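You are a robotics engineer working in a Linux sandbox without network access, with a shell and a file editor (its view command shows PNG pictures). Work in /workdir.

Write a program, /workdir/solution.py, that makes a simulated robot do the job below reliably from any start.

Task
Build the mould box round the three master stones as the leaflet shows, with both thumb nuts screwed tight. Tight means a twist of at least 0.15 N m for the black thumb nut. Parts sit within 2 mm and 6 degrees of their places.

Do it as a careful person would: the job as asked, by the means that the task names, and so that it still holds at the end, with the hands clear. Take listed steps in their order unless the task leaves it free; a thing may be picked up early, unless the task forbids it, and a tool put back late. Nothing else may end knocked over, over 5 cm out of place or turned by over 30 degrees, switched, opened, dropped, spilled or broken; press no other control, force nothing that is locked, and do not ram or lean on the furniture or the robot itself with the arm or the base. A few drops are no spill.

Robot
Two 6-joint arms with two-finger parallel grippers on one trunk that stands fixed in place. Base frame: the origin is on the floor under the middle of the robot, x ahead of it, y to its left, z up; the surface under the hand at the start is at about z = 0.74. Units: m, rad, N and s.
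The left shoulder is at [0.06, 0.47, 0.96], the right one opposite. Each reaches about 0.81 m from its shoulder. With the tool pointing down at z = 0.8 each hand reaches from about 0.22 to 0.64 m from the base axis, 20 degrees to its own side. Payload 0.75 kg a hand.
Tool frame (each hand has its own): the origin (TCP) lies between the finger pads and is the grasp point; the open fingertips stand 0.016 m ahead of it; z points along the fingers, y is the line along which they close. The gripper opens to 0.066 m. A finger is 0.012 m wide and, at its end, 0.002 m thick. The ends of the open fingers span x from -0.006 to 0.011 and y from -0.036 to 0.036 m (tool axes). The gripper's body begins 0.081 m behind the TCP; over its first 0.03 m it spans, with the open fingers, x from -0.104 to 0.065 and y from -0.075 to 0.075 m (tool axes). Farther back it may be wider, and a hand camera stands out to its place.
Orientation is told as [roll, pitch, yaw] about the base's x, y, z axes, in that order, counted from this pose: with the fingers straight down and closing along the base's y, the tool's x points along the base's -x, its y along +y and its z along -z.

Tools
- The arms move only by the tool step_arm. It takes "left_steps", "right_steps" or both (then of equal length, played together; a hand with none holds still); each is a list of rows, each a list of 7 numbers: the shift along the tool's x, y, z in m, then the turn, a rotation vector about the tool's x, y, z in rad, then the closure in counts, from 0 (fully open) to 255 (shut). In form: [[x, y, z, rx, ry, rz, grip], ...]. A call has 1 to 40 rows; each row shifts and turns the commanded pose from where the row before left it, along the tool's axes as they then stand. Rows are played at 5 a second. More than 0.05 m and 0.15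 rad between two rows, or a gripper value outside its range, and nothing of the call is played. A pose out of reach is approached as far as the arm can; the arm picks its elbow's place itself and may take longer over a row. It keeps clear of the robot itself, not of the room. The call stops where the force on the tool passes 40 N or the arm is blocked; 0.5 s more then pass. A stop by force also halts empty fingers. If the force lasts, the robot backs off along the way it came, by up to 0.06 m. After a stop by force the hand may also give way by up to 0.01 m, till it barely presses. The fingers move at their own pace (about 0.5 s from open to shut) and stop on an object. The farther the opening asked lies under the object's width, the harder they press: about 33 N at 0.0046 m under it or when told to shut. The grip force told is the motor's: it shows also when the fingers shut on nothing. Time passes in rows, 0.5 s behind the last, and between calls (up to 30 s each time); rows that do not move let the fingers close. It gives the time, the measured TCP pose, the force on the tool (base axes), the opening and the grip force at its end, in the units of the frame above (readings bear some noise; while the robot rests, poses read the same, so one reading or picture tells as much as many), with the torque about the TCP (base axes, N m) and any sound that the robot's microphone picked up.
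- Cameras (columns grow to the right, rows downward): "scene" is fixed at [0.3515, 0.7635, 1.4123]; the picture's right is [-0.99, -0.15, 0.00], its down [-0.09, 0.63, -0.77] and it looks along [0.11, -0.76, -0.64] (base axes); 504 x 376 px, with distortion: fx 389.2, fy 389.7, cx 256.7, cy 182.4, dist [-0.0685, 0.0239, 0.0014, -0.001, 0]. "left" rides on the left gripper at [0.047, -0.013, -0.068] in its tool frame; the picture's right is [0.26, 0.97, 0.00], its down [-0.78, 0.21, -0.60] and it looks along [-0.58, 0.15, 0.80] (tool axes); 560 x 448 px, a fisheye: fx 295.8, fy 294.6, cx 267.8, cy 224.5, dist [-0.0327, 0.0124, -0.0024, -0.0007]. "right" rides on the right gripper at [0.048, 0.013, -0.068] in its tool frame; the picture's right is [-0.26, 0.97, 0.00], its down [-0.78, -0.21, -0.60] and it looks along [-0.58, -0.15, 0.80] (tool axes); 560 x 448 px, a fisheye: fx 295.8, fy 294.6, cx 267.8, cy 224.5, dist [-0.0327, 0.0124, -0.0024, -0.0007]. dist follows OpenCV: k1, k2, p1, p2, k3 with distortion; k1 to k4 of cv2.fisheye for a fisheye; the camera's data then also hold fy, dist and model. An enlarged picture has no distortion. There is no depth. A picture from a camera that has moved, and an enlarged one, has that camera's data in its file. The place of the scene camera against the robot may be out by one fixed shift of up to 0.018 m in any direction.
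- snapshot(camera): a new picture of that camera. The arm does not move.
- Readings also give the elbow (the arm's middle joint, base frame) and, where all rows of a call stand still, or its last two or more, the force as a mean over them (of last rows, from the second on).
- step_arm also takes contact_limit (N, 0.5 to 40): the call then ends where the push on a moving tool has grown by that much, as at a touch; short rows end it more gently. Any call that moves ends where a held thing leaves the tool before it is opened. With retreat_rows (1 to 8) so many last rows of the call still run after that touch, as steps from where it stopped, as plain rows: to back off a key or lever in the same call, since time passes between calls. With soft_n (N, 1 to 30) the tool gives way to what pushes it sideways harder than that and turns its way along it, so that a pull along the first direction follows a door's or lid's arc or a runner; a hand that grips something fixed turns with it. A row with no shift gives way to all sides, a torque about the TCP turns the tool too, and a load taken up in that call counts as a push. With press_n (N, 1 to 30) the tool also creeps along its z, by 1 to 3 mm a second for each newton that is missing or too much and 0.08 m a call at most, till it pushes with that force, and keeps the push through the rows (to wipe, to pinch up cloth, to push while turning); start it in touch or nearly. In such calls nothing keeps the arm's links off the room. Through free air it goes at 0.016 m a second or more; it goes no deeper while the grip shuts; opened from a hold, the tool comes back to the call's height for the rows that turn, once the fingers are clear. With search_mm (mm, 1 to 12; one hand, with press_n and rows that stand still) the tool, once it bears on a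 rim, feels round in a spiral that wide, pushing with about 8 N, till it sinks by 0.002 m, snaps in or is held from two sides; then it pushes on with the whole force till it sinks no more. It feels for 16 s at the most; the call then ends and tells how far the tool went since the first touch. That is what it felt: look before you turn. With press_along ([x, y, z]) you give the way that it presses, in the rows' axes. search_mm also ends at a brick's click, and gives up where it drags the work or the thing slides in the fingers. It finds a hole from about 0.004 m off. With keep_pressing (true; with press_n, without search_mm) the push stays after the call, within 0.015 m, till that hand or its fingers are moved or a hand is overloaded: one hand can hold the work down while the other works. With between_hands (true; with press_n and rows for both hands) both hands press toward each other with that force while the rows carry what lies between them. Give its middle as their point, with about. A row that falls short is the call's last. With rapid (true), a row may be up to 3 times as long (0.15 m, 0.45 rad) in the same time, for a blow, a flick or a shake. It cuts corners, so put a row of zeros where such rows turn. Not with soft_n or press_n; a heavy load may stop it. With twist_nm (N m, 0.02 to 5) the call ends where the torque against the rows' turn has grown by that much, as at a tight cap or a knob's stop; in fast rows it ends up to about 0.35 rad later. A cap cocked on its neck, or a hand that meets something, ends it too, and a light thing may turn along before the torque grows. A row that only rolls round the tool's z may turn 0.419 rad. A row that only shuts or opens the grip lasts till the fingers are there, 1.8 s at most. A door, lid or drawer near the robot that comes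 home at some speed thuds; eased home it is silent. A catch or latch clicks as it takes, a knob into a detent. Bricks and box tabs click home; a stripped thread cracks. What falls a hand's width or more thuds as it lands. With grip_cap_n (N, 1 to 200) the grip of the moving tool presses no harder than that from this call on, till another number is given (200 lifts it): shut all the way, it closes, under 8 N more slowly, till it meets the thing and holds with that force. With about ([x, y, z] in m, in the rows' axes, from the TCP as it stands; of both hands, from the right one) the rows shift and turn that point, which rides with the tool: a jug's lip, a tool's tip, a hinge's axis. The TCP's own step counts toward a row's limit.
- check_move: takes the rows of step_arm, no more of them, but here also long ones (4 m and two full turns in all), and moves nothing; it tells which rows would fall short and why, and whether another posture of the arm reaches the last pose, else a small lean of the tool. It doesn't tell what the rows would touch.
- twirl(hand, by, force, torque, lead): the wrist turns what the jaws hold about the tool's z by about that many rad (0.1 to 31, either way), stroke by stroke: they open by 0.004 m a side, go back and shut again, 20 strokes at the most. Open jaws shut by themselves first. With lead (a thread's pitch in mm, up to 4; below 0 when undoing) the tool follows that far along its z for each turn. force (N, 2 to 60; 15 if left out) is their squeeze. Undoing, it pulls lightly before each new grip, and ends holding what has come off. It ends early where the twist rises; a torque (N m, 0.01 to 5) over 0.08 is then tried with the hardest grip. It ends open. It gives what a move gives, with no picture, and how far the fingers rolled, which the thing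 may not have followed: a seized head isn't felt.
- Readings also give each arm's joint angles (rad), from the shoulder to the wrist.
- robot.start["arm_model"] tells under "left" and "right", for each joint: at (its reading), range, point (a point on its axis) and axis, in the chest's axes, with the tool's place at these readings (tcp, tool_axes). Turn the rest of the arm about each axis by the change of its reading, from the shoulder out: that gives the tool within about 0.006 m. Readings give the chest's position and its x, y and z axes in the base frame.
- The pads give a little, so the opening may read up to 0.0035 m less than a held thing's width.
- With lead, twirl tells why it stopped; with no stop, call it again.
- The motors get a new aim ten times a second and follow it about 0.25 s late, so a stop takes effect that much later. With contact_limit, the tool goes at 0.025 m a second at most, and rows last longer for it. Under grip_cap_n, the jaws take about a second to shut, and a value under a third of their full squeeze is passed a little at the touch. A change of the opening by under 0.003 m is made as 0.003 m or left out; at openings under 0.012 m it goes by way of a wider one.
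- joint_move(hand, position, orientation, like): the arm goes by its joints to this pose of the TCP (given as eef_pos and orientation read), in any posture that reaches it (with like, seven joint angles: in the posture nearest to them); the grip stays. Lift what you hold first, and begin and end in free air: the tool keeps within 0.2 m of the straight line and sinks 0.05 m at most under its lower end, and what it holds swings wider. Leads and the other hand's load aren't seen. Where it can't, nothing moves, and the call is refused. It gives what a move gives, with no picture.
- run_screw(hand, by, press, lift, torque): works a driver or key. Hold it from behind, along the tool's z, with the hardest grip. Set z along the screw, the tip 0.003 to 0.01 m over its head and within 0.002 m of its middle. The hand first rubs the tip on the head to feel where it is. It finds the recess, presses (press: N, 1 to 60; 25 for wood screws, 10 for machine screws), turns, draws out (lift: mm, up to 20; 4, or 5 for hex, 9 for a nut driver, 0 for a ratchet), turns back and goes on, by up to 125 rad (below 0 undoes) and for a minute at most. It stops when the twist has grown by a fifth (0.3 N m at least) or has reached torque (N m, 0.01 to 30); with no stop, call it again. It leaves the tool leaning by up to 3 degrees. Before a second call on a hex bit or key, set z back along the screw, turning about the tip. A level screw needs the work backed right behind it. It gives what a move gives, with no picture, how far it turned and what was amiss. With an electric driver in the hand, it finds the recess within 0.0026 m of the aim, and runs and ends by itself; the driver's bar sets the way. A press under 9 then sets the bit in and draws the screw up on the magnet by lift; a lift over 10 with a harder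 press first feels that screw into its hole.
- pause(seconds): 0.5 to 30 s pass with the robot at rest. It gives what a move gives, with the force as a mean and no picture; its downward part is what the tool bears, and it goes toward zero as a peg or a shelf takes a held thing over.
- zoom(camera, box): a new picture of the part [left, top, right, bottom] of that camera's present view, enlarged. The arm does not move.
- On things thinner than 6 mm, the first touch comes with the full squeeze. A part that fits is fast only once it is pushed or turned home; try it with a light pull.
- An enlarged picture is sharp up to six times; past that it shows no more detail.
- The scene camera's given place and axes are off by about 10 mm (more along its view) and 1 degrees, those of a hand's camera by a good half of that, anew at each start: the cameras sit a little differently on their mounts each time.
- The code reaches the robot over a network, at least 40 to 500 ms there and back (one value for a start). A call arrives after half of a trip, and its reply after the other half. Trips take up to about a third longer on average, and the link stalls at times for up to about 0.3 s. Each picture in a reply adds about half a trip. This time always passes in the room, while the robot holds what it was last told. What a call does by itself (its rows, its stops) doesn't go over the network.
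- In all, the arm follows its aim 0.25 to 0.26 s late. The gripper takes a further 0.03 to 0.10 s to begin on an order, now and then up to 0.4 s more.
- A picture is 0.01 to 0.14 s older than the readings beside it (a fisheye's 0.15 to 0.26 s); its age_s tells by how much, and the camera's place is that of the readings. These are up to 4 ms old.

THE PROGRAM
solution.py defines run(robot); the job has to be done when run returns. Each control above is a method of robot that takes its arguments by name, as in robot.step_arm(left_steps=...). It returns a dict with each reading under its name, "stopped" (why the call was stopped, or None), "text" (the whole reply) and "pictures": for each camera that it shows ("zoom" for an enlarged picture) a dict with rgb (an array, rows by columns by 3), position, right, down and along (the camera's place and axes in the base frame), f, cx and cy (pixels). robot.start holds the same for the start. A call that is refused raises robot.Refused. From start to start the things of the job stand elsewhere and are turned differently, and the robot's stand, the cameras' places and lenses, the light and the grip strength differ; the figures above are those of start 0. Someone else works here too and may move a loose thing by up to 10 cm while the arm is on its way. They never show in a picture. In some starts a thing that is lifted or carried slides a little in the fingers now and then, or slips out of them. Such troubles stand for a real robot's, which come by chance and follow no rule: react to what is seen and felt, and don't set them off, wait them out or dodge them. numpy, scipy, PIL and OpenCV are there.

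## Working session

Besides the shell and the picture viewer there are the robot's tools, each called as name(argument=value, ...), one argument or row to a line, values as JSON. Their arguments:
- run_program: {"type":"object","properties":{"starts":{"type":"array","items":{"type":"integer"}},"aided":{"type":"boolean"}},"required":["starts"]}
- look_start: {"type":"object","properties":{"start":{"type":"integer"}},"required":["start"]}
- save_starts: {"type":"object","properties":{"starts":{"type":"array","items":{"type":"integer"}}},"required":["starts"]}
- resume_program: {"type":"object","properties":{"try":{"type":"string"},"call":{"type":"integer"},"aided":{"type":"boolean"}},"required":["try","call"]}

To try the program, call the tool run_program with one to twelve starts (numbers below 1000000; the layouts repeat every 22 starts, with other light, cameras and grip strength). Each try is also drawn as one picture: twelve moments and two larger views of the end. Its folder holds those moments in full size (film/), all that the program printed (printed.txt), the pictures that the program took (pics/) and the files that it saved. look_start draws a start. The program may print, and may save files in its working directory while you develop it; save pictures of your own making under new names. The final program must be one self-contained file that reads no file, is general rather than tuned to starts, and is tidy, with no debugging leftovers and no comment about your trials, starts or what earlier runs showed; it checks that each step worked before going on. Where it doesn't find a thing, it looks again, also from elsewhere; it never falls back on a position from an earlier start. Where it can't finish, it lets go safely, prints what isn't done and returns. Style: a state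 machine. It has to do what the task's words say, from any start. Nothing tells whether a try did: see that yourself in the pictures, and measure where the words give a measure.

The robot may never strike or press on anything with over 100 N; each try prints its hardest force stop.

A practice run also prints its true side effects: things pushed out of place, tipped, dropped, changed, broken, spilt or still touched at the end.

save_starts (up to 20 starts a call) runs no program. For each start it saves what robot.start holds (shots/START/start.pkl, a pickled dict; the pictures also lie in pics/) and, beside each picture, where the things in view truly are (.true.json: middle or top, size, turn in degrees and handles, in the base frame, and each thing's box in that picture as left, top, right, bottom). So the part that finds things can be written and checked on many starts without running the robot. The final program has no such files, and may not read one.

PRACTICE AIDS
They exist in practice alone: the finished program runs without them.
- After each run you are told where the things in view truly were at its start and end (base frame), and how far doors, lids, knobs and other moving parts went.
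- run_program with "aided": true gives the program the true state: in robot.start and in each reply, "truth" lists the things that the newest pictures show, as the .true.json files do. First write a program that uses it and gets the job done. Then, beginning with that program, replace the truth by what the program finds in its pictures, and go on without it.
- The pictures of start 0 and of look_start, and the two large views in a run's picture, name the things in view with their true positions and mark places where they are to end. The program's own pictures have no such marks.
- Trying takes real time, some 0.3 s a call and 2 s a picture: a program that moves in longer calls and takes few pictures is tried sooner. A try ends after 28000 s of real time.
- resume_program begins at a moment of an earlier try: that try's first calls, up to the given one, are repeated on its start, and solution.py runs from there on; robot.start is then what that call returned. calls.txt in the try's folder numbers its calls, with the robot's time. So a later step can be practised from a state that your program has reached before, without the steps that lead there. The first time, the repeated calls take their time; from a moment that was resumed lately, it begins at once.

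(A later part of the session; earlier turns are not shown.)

```bash
cd /workdir; cat src/a_math.py src/b_shapes.py src/e_parts.py
```

```text
from functools import cached_property, partial
from itertools import product

import cv2
import numpy as np
from scipy.ndimage import gaussian_filter1d
from scipy.optimize import linear_sum_assignment
from scipy.spatial import ConvexHull
from scipy.spatial.transform import Rotation

# ---------------------------------------------------------------- rigid motions

X, Y, Z = np.eye(3)
MM = 1e-3
DEG = np.pi / 180
TOOL_DOWN = np.diag([-1.0, 1.0, -1.0])


def rot(vector):
    """Rotation matrix of a rotation vector."""
    return cv2.Rodrigues(np.asarray(vector, float).reshape(3, 1))[0]


def rotvec(matrix):
    return Rotation.from_matrix(matrix).as_rotvec()


def about(i, j, angle):
    """Rotations that turn axis i toward axis j, for one angle or an array of them."""
    R = np.tile(np.eye(3), np.shape(angle) + (1, 1))
    R[..., i, i] = R[..., j, j] = np.cos(angle)
    R[..., j, i] = np.sin(angle)
    R[..., i, j] = -R[..., j, i]
    return R


about_x, about_y, about_z = (partial(about, i, j) for i, j in ((1, 2), (2, 0), (0, 1)))


def pose(position=(0, 0, 0), rotation=None):
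    T = np.eye(4)
    T[:3, 3] = position
    if rotation is not None:
        T[:3, :3] = rotation
    return T


def inv(T):
    return pose(-T[:3, :3].T @ T[:3, 3], T[:3, :3].T)


def apply(T, points):
    return np.asarray(points) @ T[:3, :3].T + T[:3, 3]


def shifted(T, shift):
    return pose(shift) @ T


def nudged(T, twist):
    """T shifted by twist[:3] and turned about its own origin by twist[3:], in outer axes."""
    moved = shifted(T, twist[:3])
    moved[..., :3, :3] = rot(twist[3:]) @ T[..., :3, :3]
    return moved


def between(A, B):
    """The twist for which nudged(A, twist) is B."""
    return np.r_[B[:3, 3] - A[:3, 3], rotvec(B[:3, :3] @ A[:3, :3].T)]


def unit(v):
    return v / (np.linalg.norm(v, axis=-1, keepdims=True) + 1e-12)


def norm(v):
    return float(np.linalg.norm(v))


def skew(v):
    return np.array([[0, -v[2], v[1]], [v[2], 0, -v[0]], [-v[1], v[0], 0.0]])


def lever(arm):
    """Carries a twist about one point over to a point that lies `arm` farther."""
    M = np.eye(6)
    M[:3, 3:] = -skew(arm)
    return M


def spread(shift, turn):
    """Covariance of a twist from standard deviations in mm and degrees."""
    return np.diag(np.r_[np.broadcast_to(shift, 3) * MM, np.broadcast_to(turn, 3) * DEG] ** 2)


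def turned(cov, R):
    M = np.kron(np.eye(2), R)
    return M @ cov @ M.T


def heading(v):
    return float(np.arctan2(v[1], v[0]))


def wrap(angle, period=2 * np.pi):
    return (angle + period / 2) % period - period / 2


def tilt_of(T):
    return float(np.arccos(np.clip(T[2, 2], -1, 1)))


def orthonormal(M):
    U, _, V = np.linalg.svd(M)
    return U @ V



def ramp(value, easy, limit):
    """A cost that grows from 0 at `easy` to 1 at `limit`, and is infinite beyond."""
    share = np.maximum((value - easy) / (limit - easy), 0)
    return np.where(share > 1, np.inf, share ** 2)

# ---------------------------------------------------------------- what the parts look like

WOOD, TABLE, SLATE, WHITE, TEAL, STONE, ORANGE, BLACK, FINGER, UNKNOWN = range(10)
# Logarithms of brightness, red over green and blue over green, each against those of the board's wood.
LOOKS = np.array([[0, 0, 0], [0.09, -0.046, 0.071], [-0.22, -0.16, 0.30], [0.33, -0.115, 0.205], [-0.22, -0.68, 0.21],
                  [0.05, -0.115, 0.2], [-0.1, 0.36, -0.27], [-0.8, -0.12, 0.21], [-0.9, -0.085, 0.16], [0, 0, 0]])
SHADE, SHADE_DOUBT = 0.45, 0.4
TRUST = np.array([0.5, 1.0, 1.0])
TABLE_Z = 0.74


def polyline(corners, closed=False, pitch=1.0 * MM):
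    """Points along a line through the corners, each with the stretch of line that it stands for."""
    corners = np.asarray(corners, float)
    if closed:
        corners = np.vstack([corners, corners[:1]])
    legs = np.diff(corners, axis=0)
    counts = np.maximum(np.round(np.linalg.norm(legs, axis=1) / pitch).astype(int), 1)
    leg = np.repeat(np.arange(len(legs)), counts)
    share = (np.arange(len(leg)) - np.repeat(np.cumsum(counts) - counts, counts) + 0.5) / counts[leg]
    return corners[leg] + legs[leg] * share[:, None], legs[leg] / counts[leg, None]


def ring(a, b, z, count=48, centre=(0, 0)):
    angles = np.arange(count) * 2 * np.pi / count
    return np.c_[centre[0] + a * np.cos(angles), centre[1] + b * np.sin(angles), np.full(count, z)]


def box_corners(low, high):
    return np.array([[x, y, z] for x in (low[0], high[0]) for y in (low[1], high[1]) for z in (low[2], high[2])], float)


class Solid:
    """A convex piece of one material."""

    def __init__(self, corners, material, rounded=False):
        faces = np.unique(np.round(ConvexHull(corners).equations, 7), axis=0)
        self.normals, self.levels, self.material = faces[:, :3], -faces[:, 3] - 0.05 * MM, material
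        self.corners, self.rounded = corners, rounded
        self.middle, self.half = (corners.max(0) + corners.min(0)) / 2, np.ptp(corners, axis=0) / 2
        self.radius = np.linalg.norm(corners - self.middle, axis=1).max()

    def distance(self, points):
        """Distance of points from the box, or the cylinder, round this piece; negative inside."""
        offset = np.abs(points - self.middle)
        out = offset - self.half
        if self.rounded:
            scale = np.hypot(*(offset[:, :2] / self.half[:2]).T) + 1e-9
            out = np.c_[np.hypot(*offset[:, :2].T) * (1 - 1 / scale), out[:, 2]]
        return np.linalg.norm(np.maximum(out, 0), axis=1) + np.minimum(out.max(1), 0)


class Shape:
    """Convex pieces that hide things, and the edges and round outlines that show in pictures."""

    def __init__(self):
        self.solids, self.clouds = [], []
        self.points, self.tangents, self.marks = np.zeros((3, 0, 3))

    @cached_property
    def corners(self):
        return np.vstack([solid.corners for solid in self.solids])

    @cached_property
    def filling(self):
        """Points that fill the shape."""
        low, high = self.corners.min(0), self.corners.max(0)
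        pitch = max(2.5 * MM, (high - low).max() / 30)
        grid = np.stack(np.meshgrid(*[np.linspace(a, b, int((b - a) / pitch) + 2) for a, b in zip(low, high)]), -1)
        grid = grid.reshape(-1, 3)
        inside = np.any([(grid @ s.normals.T <= s.levels + 0.2 * MM).all(1) for s in self.solids], 0)
        return np.vstack([grid[inside], self.corners[::2]])

    def box(self, low, high, material):
        self.solids.append(Solid(box_corners(low, high), material))

    def line(self, corners, closed=False, hollow=0):
        """An edge; with `hollow`, the rim of a dark hollow on that side (1: left, seen from above)."""
        points, tangents = polyline(corners, closed)
        self.points = np.vstack([self.points, points])
        self.tangents = np.vstack([self.tangents, tangents])
        self.marks = np.vstack([self.marks, hollow * unit(np.cross(Z, tangents))])

    def block(self, low, high, material):
        self.box(low, high, material)
        corners = box_corners(low, high)
        for i in range(8):
            for bit in (1, 2, 4):
                if not i & bit:
                    self.line(corners[[i, i | bit]])

    def round(self, rings, material, centre=(0, 0), outlined=True):
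        """A convex body through rings (half width in x, half width in y, height)."""
        self.solids.append(Solid(np.vstack([ring(*r, 32, centre) for r in rings]), material, True))
        if outlined:
            self.clouds.append(np.vstack([ring(*r, 64, centre) for r in rings]))


class Thing:
    """A shape at a pose."""

    def __init__(self, shape, T):
        self.shape, self.T = shape, T


# ---------------------------------------------------------------- the kit

BASE_TOP, BASE_HEIGHT, BOARD_HEIGHT = 0.764, 15 * MM, 9 * MM
BASE_HALF = np.array([80, 160]) * MM
BOARD_LOW, BOARD_HIGH = np.array([-170.2, -400]) * MM, np.array([129.8, 400]) * MM
GROOVE_X, GROOVE_DEPTH = 56.2 * MM, 5 * MM
RECESSES = {"oval": (42.5 * MM, 27.4 * MM, 82.2 * MM), "round": (28 * MM, 28 * MM, 0.0),
            "small": (33.2 * MM, 22.3 * MM, -82 * MM)}
RECESS_DEPTH = 5 * MM
STUD_Y, STUD_TOP = 134.5 * MM, 57 * MM
NOTCHES = np.array([-123.2, -41.05, 41.05, 123.2]) * MM
WALL_TOP = 45 * MM
LONG_RACKS = [(-20.3 * MM, y * MM) for y in (205.3, 250.4)]
CROSS_RACKS = [(40.2 * MM, y * MM) for y in (-205.5, -252.8, -300.2, -347.5)]


def base_shape():
    shape = Shape()
    shape.block(np.r_[-BASE_HALF, -BASE_HEIGHT], np.r_[BASE_HALF, 0], SLATE)
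    for sign in (1, -1):
        x0, x1, y = sign * GROOVE_X - 3.55 * MM, sign * GROOVE_X + 3.55 * MM, 140.6 * MM
        shape.line([[x0, -y, 0], [x1, -y, 0], [x1, y, 0], [x0, y, 0]], closed=True, hollow=1)
        shape.round([(3 * MM, 3 * MM, 0), (3 * MM, 3 * MM, STUD_TOP)], UNKNOWN, (0, sign * STUD_Y), outlined=False)
    for a, b, y in RECESSES.values():
        shape.line(ring(a, b, 0, 96, (0, y)), closed=True, hollow=1)
    return shape


def board_shape():
    shape = Shape()
    shape.block(np.r_[BOARD_LOW, -BASE_HEIGHT - BOARD_HEIGHT], np.r_[BOARD_HIGH, -BASE_HEIGHT], WOOD)
    for racks, apart in ((LONG_RACKS, 85.8 * MM), (CROSS_RACKS, 35.2 * MM)):
        for x, y in racks:
            for dx in (-apart, apart):
                for dy in (-6.2 * MM, 6.2 * MM):
                    middle = np.array([x + dx, y + dy, 5.7 * MM - BASE_HEIGHT])
                    half = np.array([8, 2.5, 5.7]) * MM
                    shape.box(middle - half, middle + half, WOOD)
    shape.block(np.array([-5.5, 321, -15]) * MM, np.array([104.5, 349, 4]) * MM, WOOD)
    return shape


def wall_shape(notches, width, depth, material, up, half):
    """A wall about its middle, its length along x, with notches in its top (up 1) or bottom (up -1)."""
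    shape = Shape()
    x, y, z = half
    profile = [(-x, -z), (x, -z), (x, z)]
    for n in notches[::-1]:
        profile += [(n + width / 2, z), (n + width / 2, z - depth), (n - width / 2, z - depth), (n - width / 2, z)]
    profile.append((-x, z))
    for face in (-y, y):
        shape.line([[a, face, b * up] for a, b in profile], closed=True)
    for a, b in profile:
        shape.line([[a, -y, b * up], [a, y, b * up]])
    shape.box([-x, -y, -z * up], [x, y, (z - depth) * up], material)
    cuts = np.r_[-x, np.add.outer(notches, [-width / 2, width / 2]).ravel(), x]
    for a, b in cuts.reshape(-1, 2):
        shape.box([a, -y, (z - depth - MM) * up], [b, y, z * up], material)
    return shape


def stone_shape(half):
    shape = Shape()
    a, b, h = half
    shape.round([(a - inset * MM, b - inset * MM, z * MM) for inset, z in
                 ((1, -9), (0, -7.5), (0, 3.7), (0.25, 5.7), (0.8, 7.4), (1.7, 8.6), (2.7, 9))], STONE)
    shape.line(ring(4.75 * MM, 4.75 * MM, h - 0.3 * MM, 32), closed=True, hollow=1)
    return shape


def cone_shape(_):
    shape = Shape()
    for rings in (((3.7, -19), (4.3, -18.3), (4.3, -5)), ((6, -6.3), (9.4, 8.3), (9.4, 18.4), (8.8, 19))):
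        shape.round([(r * MM, r * MM, z * MM) for r, z in rings], ORANGE)
    return shape


def nut_shape(_):
    shape = Shape()
    shape.round([(r * MM, r * MM, z * MM) for r, z in ((14.1, -8), (15, -7.1), (15, 7.1), (14.1, 8))], BLACK)
    for z in (-8, 8):
        shape.line(ring(3.35 * MM, 3.35 * MM, z * MM, 24), closed=True, hollow=1)
    return shape


def holds(leans, places):
    """Tool poses on a part, with their costs, for leans in degrees and (x, z, cost) of the fingertips on it."""
    poses = [pose([x * MM, 0, z * MM], about_y(-lean * DEG) @ TOOL_DOWN) @ pose(-FINGERTIP)
             for x, z, _ in places for lean in leans]
    costs = [cost + ((lean - 10) / 45) ** 2 for _, _, cost in places for lean in leans]
    return np.array(poses), np.array(costs)


class Kind:
    """What parts of one sort share: size, shape, the turns that leave them alike, and the ways to hold them."""

    def __init__(self, name, half, mass, shape, places, spare):
        self.name, self.half, self.mass = name, np.array(half) * MM, mass
        self.shape = shape(self.half)
        self.material = self.shape.solids[0].material
        self.round = half[0] == half[1]
        self.turns = np.array([pose(rotation=about_z(a * DEG)) for a in range(0, 360, 10 if self.round else 180)])
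        self.holds, self.hold_costs = holds((-35, -25, -12, 0, 10, 20, 30, 38, 45, 50, 55), places)
        self.width = 2 * self.half[1]
        self.opening = min(self.width + 2 * spare * MM, FULL_OPENING)


def along(offsets, height, best):
    return [(x, height, ((x - best) / 40) ** 2) for x in sorted({*offsets, *(-x for x in offsets)})]


FULL_OPENING, FINGERTIP = 66 * MM, np.array([3.6, 0, 13]) * MM
BASE_SHAPE, BOARD_SHAPE = base_shape(), board_shape()
OVAL = Kind("oval stone", (41.7, 26.7, 9), 0.13, stone_shape, [(0, 4.5, 0)], 7)
ROUND = Kind("round stone", (27.25, 27.25, 9), 0.09, stone_shape, [(0, 4.5, 0)], 7)
SMALL = Kind("small stone", (32.3, 21.4, 9), 0.08, stone_shape, [(0, 4.5, 0)], 7)
CONE = Kind("cone", (9.5, 9.5, 19), 0.01, cone_shape, [(0, 10, 0)], 7)
NUT = Kind("thumb nut", (15, 15, 8), 0.02, nut_shape, [(0, 0, 0)], 7)
LONG = Kind("long wall", (140, 3, 25), 0.1, partial(wall_shape, NOTCHES, 7 * MM, 22 * MM, WHITE, 1),
            along((0, 20, 60, 72, 85, 100), 11, 0), 7)
CROSS = Kind("cross wall", (75, 3, 22.5), 0.05, partial(wall_shape, GROOVE_X * np.array([-1, 1]), 7.6 * MM, 23.5 * MM, TEAL, -1),
             along((0, 12, 24, 32, 40), 9, -20), 6)
STONES, WALLS = (OVAL, ROUND, SMALL), (LONG, CROSS)
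LOOSE_KINDS = (*STONES, CONE, NUT)


def attitudes(kind):
    """The ways in which a part of this kind comes to rest on a flat top, each with its odds."""
    def headings(R, step, period, odds):
        return [(about_z(angle * DEG) @ R, odds) for angle in range(0, period, step)]

    if kind is CONE:
        return [(np.eye(3), 1), (about_y(np.pi), 0.8)] + headings(about_y(79 * DEG), 20, 360, 0.92)
    if kind is NUT:
        return [(np.eye(3), 1)] + headings(about_y(90 * DEG), 30, 180, 0.75)
    if kind in WALLS:
        return headings(about_x(90 * DEG), 6, 360, 1) + headings(np.eye(3), 6, 180, 1)
    return headings(np.eye(3), 180 if kind.round else 18, 180, 1)


def room_shapes():
    """Where the leaflet stands behind the board, and the wall at the table's end."""
    leaflet, wall = Shape(), Shape()
    leaflet.box([0, -0.29, 0], [0.2, 0.32, 0.31], UNKNOWN)
    wall.box([-0.8, -0.8, -0.1], [0.6, -0.63, 0.8], UNKNOWN)
    return [Thing(leaflet, pose([0.165, 0, TABLE_Z - BASE_TOP], about_y(27 * DEG))), Thing(wall, pose())]


ROOM = room_shapes()


def finger_shape(sign):
    """One finger in the tool's frame, with the tip of its pad on the plane y = 0."""
    shape, scale = Shape(), np.array([1, sign, 1]) * MM
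    tip = np.array([[-1.3, 0, 16], [8.5, 0, 16], [8.5, 2, 16], [-1.3, 2, 16]]) * scale
    waist = np.array([[-15.7, 3.9, -25], [20, 6.2, -25], [16.3, 20.7, -25], [-15.7, 20.7, -25]]) * scale
    neck = np.array([[x, y, -42] for x in (-23, 20) for y in (5.5, 25.5)]) * scale
    root = np.array([[x, y, z] for z, xs in ((-37, (-22, 19)), (-45, (-26, 27.5)), (-52, (-27, 29.5)), (-60, (-22, 25)),
                                             (-75, (-20, 20))) for x in xs for y in (5.5, 27.5)]) * scale
    shape.solids = [Solid(np.vstack([tip, waist]), FINGER), Solid(np.vstack([waist, neck]), UNKNOWN), Solid(root, UNKNOWN)]
    shape.line(tip, closed=True)
    for ends in zip(tip, waist):
        shape.line(ends)
    return shape


FINGERS = {sign: finger_shape(sign) for sign in (1, -1)}


def fingers(tool, width):
    return [Thing(shape, tool @ pose([0, sign * width / 2, 0])) for sign, shape in FINGERS.items()]
```

```bash
cd /workdir; cat src/g_arm.py src/d_kin.py
```

```text
# ---------------------------------------------------------------- moving an arm

ROW_SHIFT, ROW_TURN = 0.045, 0.14


class Arm:
    """One arm: what it last read, where it is told to be, the play of its joints and what it holds."""

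    def __init__(self, start, side, link, calibration):
        self.side, self.link, self.calibration = side, link, calibration
        self.sign = 1 if side == "left" else -1
        self.read = read_pose(start, side)
        self.take(start)
        self.aim, self.opening = self.read, FULL_OPENING
        self.nominal_mount = inv(self.read) @ View(start["pictures"][side]).told
        self.extra_sag, self.extra_drag, self.sag_doubt = np.zeros(6), np.zeros(6), np.full(6, 3e-3 ** 2)
        self.part = self.grip = None
        self.synced, self.parked, self.finger_fits = False, False, 0

    def take(self, reply):
        self.width = reply[self.side + "_width"]
        self.torque = np.array(reply[self.side + "_ft_torque"])
        self.q = np.array(reply[self.side + "_joint angles"])[USED_JOINTS] * self.link.signs
        self.take_pose(read_pose(reply, self.side))

    def take_pose(self, read):
        change = between(self.read, read)
        self.calibration.moved(self.side, norm(change[:3]) + 0.1 * norm(change[3:]))
        self.read, fine = read, self.link.inverse(read)
        if np.abs(fine - self.q).max() < 0.03:
            self.q = fine

    @property
    def tool(self):
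        return self.calibration.tool(self.side, self.q, self.read)

    def camera(self, x=None):
        calibration = self.calibration
        return calibration.tool(self.side, self.q, self.read, x) @ calibration.mount(self.side, self.nominal_mount, x)

    def joints_for(self, T):
        return self.calibration.joints_for(self.side, T)

    def pose_at(self, q):
        return self.calibration.tool(self.side, q, self.link.forward(q))

    def play(self, q):
        """How far each joint sags from its command, and how far friction holds it back."""
        torque = self.link.weight_torque(q, self.part.kind.mass if self.part else 0)
        sag = np.array([0, 3.5, 4, 0.4, -1.3, 0]) + np.array([0, 2.7, 1, 10, 7, 0]) * torque
        drag = np.array([3, 12, 3.5, 3.7, 4.5, 2.7]) + np.array([0, 1.1, 1.2, 3, 7, 0]) * np.abs(torque)
        return sag * 1e-3 + self.extra_sag, np.maximum(drag * 1e-3 + self.extra_drag, 1e-3)

    def learn(self, start, goal, way):
        """Corrects sag and friction by where a free move came to rest."""
        miss = np.clip(self.q - goal, -0.012, 0.012)
        self.sag_doubt = np.minimum(self.sag_doubt + 0.6e-3 ** 2 + norm(goal - start) * 3e-3 ** 2, 3e-3 ** 2)
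        gain = np.abs(way) * self.sag_doubt / (self.sag_doubt + 3e-3 ** 2)
        self.extra_sag = np.clip(self.extra_sag + gain * miss, -0.015, 0.015)
        self.extra_drag = np.clip(self.extra_drag - 0.15 * way * miss, -0.008, 0.012)
        self.sag_doubt *= 1 - gain

    def command(self, q, way):
        """The pose to ask for, so that joints which move in the given ways come to rest at q."""
        sag, drag = self.play(q)
        return self.link.forward(q - sag + drag * way)

    def rows(self, T):
        """As many rows as it takes to get the commanded pose to T."""
        start, twist, rows = self.aim, between(self.aim, T), []
        count = int(max(norm(twist[:3]) / ROW_SHIFT, norm(twist[3:]) / ROW_TURN)) + 1
        for i in range(count):
            aim = nudged(start, twist * (i + 1) / count)
            step, self.aim = inv(self.aim) @ aim, aim
            rows.append([*step[:3, 3].tolist(), *rotvec(step[:3, :3]).tolist(), 255 * (1 - self.opening / FULL_OPENING)])
        return rows

    def rows_through(self, path):
        """Rows through the joint readings of a path, with the play taken up beforehand and let out after."""
        ways = np.clip(np.diff(np.vstack([self.q, path]), axis=0) / 0.0007, -1, 1)
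        rows = self.rows(self.command(self.q, 0.8 * ways[0]))
        for q, way in zip(path, ways):
            rows += self.rows(self.command(q, way))
        return rows + self.rows(self.aim) + self.rows(self.command(path[-1], 0)), ways[-1]

# ---------------------------------------------------------------- the arms' geometry

SIDES = ("left", "right")
USED_JOINTS = [0, 1, 3, 4, 5, 6]


class Linkage:
    """Waist, shoulder, elbow and a three-joint wrist; every angle counts about +z or +y when upright."""

    def __init__(self, start, side):
        model = start["arm_model"][side]
        points = np.array(model["point"], float)[USED_JOINTS]
        axes = np.array(model["axis"], float)[USED_JOINTS]
        self.signs = np.array([1.0, 1, 1, 1, 1, 1])
        self.signs[[0, 3, 5]] = np.sign(axes[0, 2])
        self.limits = np.sort(np.array(model["range"], float)[USED_JOINTS] * self.signs[:, None], axis=1)
        self.shoulder = points[1] + np.round(start["chest position"], 3)
        at = np.array(model["at"], float)[USED_JOINTS] * self.signs
        self.upper = (about_z(at[0]) @ about_y(at[1])).T @ (points[2] - points[1]) * [1, 0, 1]
        self.forearm = norm(points[4] - points[2])
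        self.hand = norm(np.array(model["tcp"]) - points[4])

    def frames(self, q):
        """Tool pose, and a point on each joint's axis with that axis."""
        waist = about_z(q[0])
        fore = waist @ about_y(q[1] + q[2])
        rolled = fore @ about_z(q[3])
        R = rolled @ about_y(q[4]) @ about_z(q[5])
        elbow = self.shoulder + waist @ about_y(q[1]) @ self.upper
        wrist = elbow + fore[:, 2] * self.forearm
        points = np.array([self.shoulder, self.shoulder, elbow, wrist, wrist, wrist])
        axes = np.array([Z, waist[:, 1], waist[:, 1], fore[:, 2], rolled[:, 1], R[:, 2]])
        return pose(wrist + R[:, 2] * self.hand, R), points, axes

    def forward(self, q):
        return self.frames(q)[0]

    def jacobian(self, q):
        T, points, axes = self.frames(q)
        return np.vstack([np.cross(axes, T[:3, 3] - points).T, axes.T])

    def inverse(self, T):
        """Joint angles, elbow up, for one pose or an array of them; NaN where the wrist can't get there."""
        reach = T[..., :3, 3] - T[..., :3, 2] * self.hand - self.shoulder
        upper, level = norm(self.upper), np.hypot(reach[..., 0], reach[..., 1])
        cosine = (level ** 2 + reach[..., 2] ** 2 - upper ** 2 - self.forearm ** 2) / (2 * upper * self.forearm)
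        cosine = np.where(np.abs(cosine) < 1, cosine, np.nan)
        bend, crank = np.arccos(cosine), np.arctan2(self.upper[0], self.upper[2])
        lead = np.arctan2(self.forearm * np.sin(bend), upper + self.forearm * cosine)
        q0 = np.arctan2(reach[..., 1], reach[..., 0])
        q1 = np.arctan2(level, reach[..., 2]) - lead - crank
        q2 = bend + crank
        W = about_y(-q1 - q2) @ about_z(-q0) @ T[..., :3, :3]
        return np.stack([q0, q1, q2, np.arctan2(W[..., 1, 2], W[..., 0, 2]), np.arccos(np.clip(W[..., 2, 2], -1, 1)),
                         np.arctan2(W[..., 2, 1], -W[..., 2, 0])], -1)

    def strain(self, q):
        """What it costs to work at these joint angles; infinite out of reach or close to a limit."""
        room = np.minimum(q - self.limits[:, 0], self.limits[:, 1] - q).min(-1)
        bend = q[..., 2] - np.arctan2(self.upper[0], self.upper[2])
        cost = 2 * ramp(room, 0.15, 0.035) + 2 * ramp(bend, 0.9, 0.4) + ramp(q[..., 4], 0.6, 0.25) + 0.05 * q[..., 5] ** 2
        return np.where(np.isnan(cost), np.inf, cost)

    def weight_torque(self, q, load):
        """Rough torque of the arm's own weight and its load on each joint."""
        T, points, axes = self.frames(q)
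        masses = [(1, 0.8, 0.3 * points[1] + 0.7 * points[2]), (2, 0.7, 0.35 * points[2] + 0.65 * points[4]),
                  (4, 0.8, T[:3, 3] - 0.12 * T[:3, 2]), (4, 2 * load, T[:3, 3])]
        torque = np.zeros(6)
        for last, mass, centre in masses:
            torque[:last + 1] += (axes * np.cross(centre - points, -9.81 * mass * Z)).sum(1)[:last + 1]
        return torque


def read_pose(reply, side):
    R = Rotation.from_euler("xyz", reply[side + "_orientation"]).as_matrix() @ TOOL_DOWN
    return pose(reply[side + "_eef_pos"], R)
```

```bash
cd /workdir; cat src/m_skills.py src/n_job.py
```

```text
# ---------------------------------------------------------------- the moves that the job is made of

HAND_BOX = (120, 40, 420, 340)
KEPT_GRIP, SLID_GRIP = spread(0.4, 0.5), spread((3, 0.6, 3), (1.2, 6, 1.2))


def squared(grip):
    """A part's pose in the tool's frame, once the pads have centred it and turned it to face them."""
    axis = np.cross(grip[:3, 1], Y)
    turn = pose(FINGERTIP, rot(unit(axis) * np.arcsin(min(norm(axis), 1)))) @ pose(-FINGERTIP)
    grip = turn @ grip
    return shifted(grip, -grip[1, 3] * Y)


def misfit(kind, T, goal):
    """How far the foot of a part at T is to the side of where it belongs, and the least and most that it is above."""
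    a, b, h = kind.half
    foot = np.array([[0, 0, -h]]) if kind is CONE else ring(a, b, -h, 8)
    off = apply(T, foot) - apply(alike(kind, goal, T), foot)
    return float(np.hypot(*off[:, :2].T).max()), float(off[:, 2].min()), float(off[:, 2].max())


class Hands:
    """Travelling, looking, taking hold and letting go."""

    def __init__(self, rig, bench):
        self.rig, self.bench = rig, bench

    def travel(self, arm, tool):
        """Takes the tool to a pose through free air."""
        if not arm.synced:
            self.rig.sync(arm)
        goal = arm.joints_for(tool)
        path = None if np.isnan(goal).any() else free_path(arm, goal, self.bench.things(), self.rig.other(arm))
        if path is None:
            raise Setback(f"the {arm.side} arm finds no free way")
        arm.parked = False
        self.rig.follow(arm, path)

    def park(self, arm):
        if not arm.parked:
            self.travel(arm, natural(arm, [0.28, 0.42 * arm.sign, 1.0]))
            arm.parked = True

    def visit(self, arm, tool):
        """Gets the other arm out of the way and travels."""
        self.park(self.rig.other(arm))
        self.travel(arm, tool)

    def look(self, arm, point, distance, lean=0.0, turn=0.0):
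        """A picture of a point with the fingers open, or None if the arm can't get a view of it."""
        tool = vantage(arm, point, distance, self.bench.things(), lean * DEG, turn * DEG)
        if tool is None:
            return None
        arm.opening = FULL_OPENING
        self.visit(arm, tool)
        view = self.rig.picture(arm)
        if arm.finger_fits < 2:
            self.rig.align_fingers(arm, view)
        return view

    def close_up(self, arm, view, T, kind):
        """An enlarged picture round a part that shows in a view."""
        pixels = view.project(apply(T, kind.shape.corners))
        half = np.clip(0.7 * np.ptp(pixels, axis=0).max() + 15, 70, 150)
        middle = np.clip((pixels.min(0) + pixels.max(0)) / 2, half, np.array([view.width, view.height]) - half)
        return self.rig.picture(arm, np.r_[middle - half, middle + half])

    def sight(self, arm, part, view, cov):
        """Measures where a part lies that is not held; tells whether it showed."""
        views = [view] if part.kind in WALLS else [view, self.close_up(arm, view, part.T, part.kind)]
        hiders = self.bench.things([part]) + self.bench.hand_things(arm)
        T, score = refine(views, part, hiders, part.T[:3, 3], turned(cov, part.T[:3, :3]))
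        log("sight", part.kind.name, between(part.T, T) * UNITS, score)  #D
        if score > 0.3:
            part.T = T
        return score > 0.3

    def check_hold(self, arm):
        """Makes sure that the fingers still stand as far apart as the part is wide."""
        part = arm.part
        if not -5 * MM < arm.width - part.kind.width < 4 * MM:
            arm.part = None
            self.bench.lose(part, arm.tool[:3, 3])
            raise Setback(f"the {part.kind.name} is not in the fingers")

    def gauge(self, arm, fresh=False):
        """Measures where the base is and how the part sits in the fingers."""
        self.check_hold(arm)
        views = [self.rig.picture(arm), self.rig.picture(arm, HAND_BOX)]
        located = self.bench.locate(arm, views[0])
        views[1].cam = arm.camera() @ inv(views[0].told) @ views[1].told
        tool, hiders = arm.tool, self.bench.things() + fingers(arm.tool, arm.width)
        kept, slid = (refine(views, Thing(arm.part.shape, tool @ grip), hiders, apply(tool, FINGERTIP), turned(cov, tool[:3, :3]))
                      for grip, cov in ((arm.grip, KEPT_GRIP), (squared(arm.grip), SLID_GRIP)))
        log("gauge", between(arm.grip, inv(tool) @ kept[0]) * UNITS, kept[1], between(arm.grip, inv(tool) @ slid[0]) * UNITS, slid[1])  #D
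        T, score = slid if slid[1] > kept[1] + (0 if fresh else 0.035) else kept
        if score > 0.25:
            arm.grip = inv(tool) @ T
        return located, views

    def settle(self, arm, goal, within):
        """Brings the held part to a pose, in as many short moves as the joints' friction makes necessary."""
        for _ in range(4):
            self.rig.line(arm, goal @ inv(arm.grip))
            aside, low, high = misfit(arm.part.kind, arm.tool @ arm.grip, goal)
            log("settle", np.array([aside, low, high]) * 1e3)  #D
            if aside < within and low > -1.2 * MM and high < 2.5 * MM:
                break

    def press(self, arm, poses, depth=4 * MM):
        """Takes the held part through poses while the shoulder alone aims that much lower."""
        path = arm.joints_for(np.array(poses) @ inv(arm.grip))
        path[1:, 1] += depth / norm((arm.tool[:3, 3] - arm.link.shoulder)[:2])
        self.rig.follow(arm, path, free=False)

    def let_go(self, arm, opening):
        """Takes the push off, opens the fingers and lifts them clear."""
        self.rig.play(arm, arm.rows(arm.command(arm.q, 0)))
        self.rig.set_fingers(arm, opening)
        part, arm.part = arm.part, None
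        if part:
            part.T = arm.tool @ arm.grip
        self.rig.line(arm, raised(arm.tool, 0.045))

# ---------------------------------------------------------------- the job

# Where the hands look first: a point in the base's frame on the hand's own side, distance, lean and turn.
SURVEY = (((0, 0.05), 0.24, 20, -20), ((-0.12, 0.08), 0.24, 0, 40), ((-0.09, 0.33), 0.24, 0, -20), ((0.06, 0.37), 0.24, 20, 20))


class Job:
    """The state machine: each state does one thing, checks it and returns the state that follows."""

    def __init__(self, robot):
        self.rig = Rig(robot)
        self.bench = Bench(self.rig)
        self.hands = Hands(self.rig, self.bench)
        self.random = np.random.default_rng(0)
        self.leg, self.setbacks, self.sweeps = None, 0, 0

    def run(self, state):
        while state:
            checkpoint(self, state)  #D
            try:
                state = state()
            except (Setback, self.rig.robot.Refused) as setback:
                log("SETBACK", setback)  #D
                self.setbacks += 1
                state = self.recover if self.setbacks < 6 else None

    def find_base(self):
        """Looks for the base from above with each hand."""
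        rig, bench = self.rig, self.bench
        for y, arm in product((0.12, 0.0, 0.2), rig.arms):
            self.hands.visit(arm, natural(arm, [0.36, y * arm.sign, 1.0], 0, 30 * DEG * arm.sign))
            view = rig.picture(arm)
            rig.align_fingers(arm, view)
            view.blind |= dark_areas(view)
            clearness, place = search_base(view)
            log("base", clearness, place)  #D
            if clearness > 0.25:
                rig.calibration.x[:3] = place
                bench.lay_out()
                if bench.locate(arm, view, whole_kit=True):
                    return self.survey
        raise Setback("the base is not to be seen")

    def survey(self):
        """Looks the bench over with each hand, which also tells how the arms' readings are off."""
        bench = self.bench
        for arm in self.rig.arms:
            for (x, y), distance, lean, turn in (((0, 0.03), 0.33, 0, 0), *SURVEY):
                view = self.hands.look(arm, apply(bench.base, [x, y * arm.sign, 0]), distance, lean, turn * arm.sign)
                if view and bench.locate(arm, view, whole_kit=True) and distance < 0.3:
                    bench.scan(arm, view, LOOSE_KINDS)
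        return self.choose

    def choose(self):
        """Picks the next carry of the first step that isn't done."""
        bench = self.bench
        if bench.missing() and bench.unseen.any():
            return self.search
        seats = next((step for step in bench.steps if not all(map(bench.occupant, step))), None)
        if seats is None:
            return self.tighten
        self.leg = next_leg(bench, seats, self.random)
        if self.leg:
            return self.approach
        log("NO WAY")  #D
        return None

    def search(self):
        """Looks at the likeliest place for a missing part."""
        bench = self.bench
        point = bench.next_cell()
        for arm in sorted(self.rig.arms, key=lambda arm: -arm.sign * point[1] - 0.1 * (not arm.parked)):
            view = self.hands.look(arm, point, 0.24, self.random.uniform(0, 25), self.random.uniform(-50, 50))
            if view:
                bench.locate(arm, view)
                bench.scan(arm, view, LOOSE_KINDS)
                break
        return self.choose

    def approach(self):
        """Goes over the part and makes sure that it lies as the carry was planned."""
        leg, bench = self.leg, self.bench
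        arm, part, kind = leg.arm, leg.part, leg.part.kind
        log("leg", arm.side, kind.name, leg.start, "to", leg.station.seat and leg.station.seat.name, leg.hold)  #D
        arm.opening = kind.opening
        self.hands.visit(arm, raised(leg.start @ leg.hold, 0.045))
        view = self.rig.picture(arm)
        bench.locate(arm, view)
        if kind in LOOSE_KINDS and not part.seat:
            bench.scan(arm, view, [each for each in LOOSE_KINDS if each.material == kind.material])
        if part.T is not None and not self.hands.sight(arm, part, view, spread(2, (2, 2, 3))):
            bench.lose(part, part.T[:3, 3])
        if part.T is None:
            return self.choose
        planned, leg.start = leg.start, alike(kind, part.T, leg.start)
        change = between(planned, leg.start)
        return self.choose if norm(change[:3]) > 10 * MM or norm(change[3:]) > 12 * DEG else self.grasp

    def grasp(self):
        """Takes the part and lifts it."""
        leg, rig = self.leg, self.rig
        arm, part = leg.arm, leg.part
        tool = leg.start @ leg.hold
        rig.line(arm, raised(tool, 0.03), tool)
        if norm(between(arm.tool, tool)[:3]) > 1.5 * MM:
            rig.line(arm, tool)
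        log("grasp", between(tool, arm.tool) * UNITS)  #D
        rig.set_fingers(arm, 0)
        log("width", arm.width * 1e3)  #D
        arm.part, arm.grip = part, squared(inv(arm.tool) @ leg.start)
        part.T = part.seat = None
        part.tries += 1
        self.hands.check_hold(arm)
        rig.line(arm, raised(arm.tool, 0.05))
        self.hands.gauge(arm, fresh=True)
        return self.carry

    def carry(self):
        """Brings the part over its place, turned so that the arm does best with the hold that it has."""
        leg, bench = self.leg, self.bench
        arm, kind, station = leg.arm, leg.part.kind, leg.station
        place = bench.seat_pose(station.seat) if station.seat else station.T
        cost = hold_costs(arm, kind, place, inv(arm.grip)[None], bench.things())[0]
        if not np.isfinite(cost.min()):
            cost = hold_costs(arm, kind, place, leg.hold[None], bench.things())[0]
        leg.goal = place @ kind.turns[cost.argmin()]
        height = (station.seat.rims[0] if station.seat else 0) + 0.018
        self.hands.visit(arm, shifted(leg.goal, height * Z) @ inv(arm.grip))
        return self.insert if station.seat else self.lay_down

    def lay_down(self):
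        """Leaves the part on the board for another hold."""
        arm, part = self.leg.arm, self.leg.part
        self.hands.gauge(arm)
        self.rig.line(arm, shifted(self.leg.goal, -1.5 * MM * Z) @ inv(arm.grip), free=False)
        self.hands.let_go(arm, part.kind.opening)
        part.sureness = 0.0
        return self.choose

    def insert(self):
        """Lines the part up over the next rim of its seat and pushes it down, until it sits."""
        leg, bench, rig = self.leg, self.bench, self.rig
        arm, kind, seat = leg.arm, leg.part.kind, leg.station.seat
        for attempt in range(10):
            rig.calibration.doubt_base(0.4 * MM, 0.15 * DEG)
            self.hands.gauge(arm, fresh=attempt > 1)
            goal = alike(kind, bench.seat_pose(seat), leg.goal)
            aside, low, high = misfit(kind, arm.tool @ arm.grip, goal)
            log("INSERT", attempt, np.array([aside, low, high]) * 1e3, between(goal, arm.tool @ arm.grip) * UNITS)  #D
            if high < 1.5 * MM and aside < 2 * MM:
                return self.release
            hover = max((rim for rim in seat.rims if rim < high + 2 * MM), default=high) + 2.5 * MM
            self.hands.settle(arm, shifted(goal, hover * Z), 0.5 * MM)
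            if low > hover + 8 * MM:
                continue
            self.push(arm, goal, seat, attempt)
        raise Setback(f"the {kind.name} doesn't go in")

    def push(self, arm, goal, seat, attempt):
        kind = seat.kind
        for rim in seat.rims:
            if misfit(kind, arm.tool @ arm.grip, goal)[2] < rim - 2 * MM:
                continue
            level = shifted(goal, (rim - 5 * MM) * Z) @ inv(arm.grip)
            self.rig.line(arm, level, free=False, pace=4 * MM)
            log("push", np.array(misfit(kind, arm.tool @ arm.grip, goal)) * 1e3)  #D
            if misfit(kind, arm.tool @ arm.grip, goal)[2] > rim - 2 * MM:
                angles = np.arange(1, 13) * np.pi / 3
                self.rig.line(arm, *[shifted(level, 1.2 * MM * np.array([np.cos(a), np.sin(a), 0])) for a in angles], level, free=False)
                log("wiggle", np.array(misfit(kind, arm.tool @ arm.grip, goal)) * 1e3)  #D
            if misfit(kind, arm.tool @ arm.grip, goal)[2] > rim - 2 * MM:
                return
        self.rig.line(arm, shifted(goal, -3 * MM * Z) @ inv(arm.grip), free=False, pace=4 * MM)
        log("home", np.array(misfit(kind, arm.tool @ arm.grip, goal)) * 1e3)  #D

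    def release(self):
        """Lets the part go and looks whether it sits."""
        leg, bench = self.leg, self.bench
        arm, part, seat = leg.arm, leg.part, leg.station.seat
        self.hands.let_go(arm, part.kind.opening)
        self.rig.calibration.doubt_base(0.4 * MM, 0.15 * DEG)
        view = self.rig.picture(arm)
        part.T = alike(part.kind, bench.seat_pose(seat), part.T)
        bench.locate(arm, view)
        part.T = alike(part.kind, bench.seat_pose(seat), part.T)
        if not self.hands.sight(arm, part, view, spread(1.5, (3, 3, 1))):
            bench.lose(part, part.T[:3, 3])
            return self.choose
        aside, low, high = misfit(part.kind, part.T, bench.seat_pose(seat))
        log("VERIFY", seat.name, np.array([aside, low, high]) * 1e3, tilt_of(part.T) / DEG)  #D
        if aside < 2.5 * MM and high < 2.5 * MM:
            part.seat, part.local, part.tries = seat, inv(bench.base) @ part.T, 0
        return self.choose

    def tighten(self):
        for arm in self.rig.arms:
            self.hands.park(arm)
        return None

    def recover(self):
        for arm in self.rig.arms:
            if not arm.parked:
                if arm.part:
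                    return None
                self.hands.let_go(arm, max(arm.width, 0.03))
        return self.choose if self.bench.board is not None else self.find_base


def run(robot):
    job = Job(robot)
    job.run(job.find_base)
```

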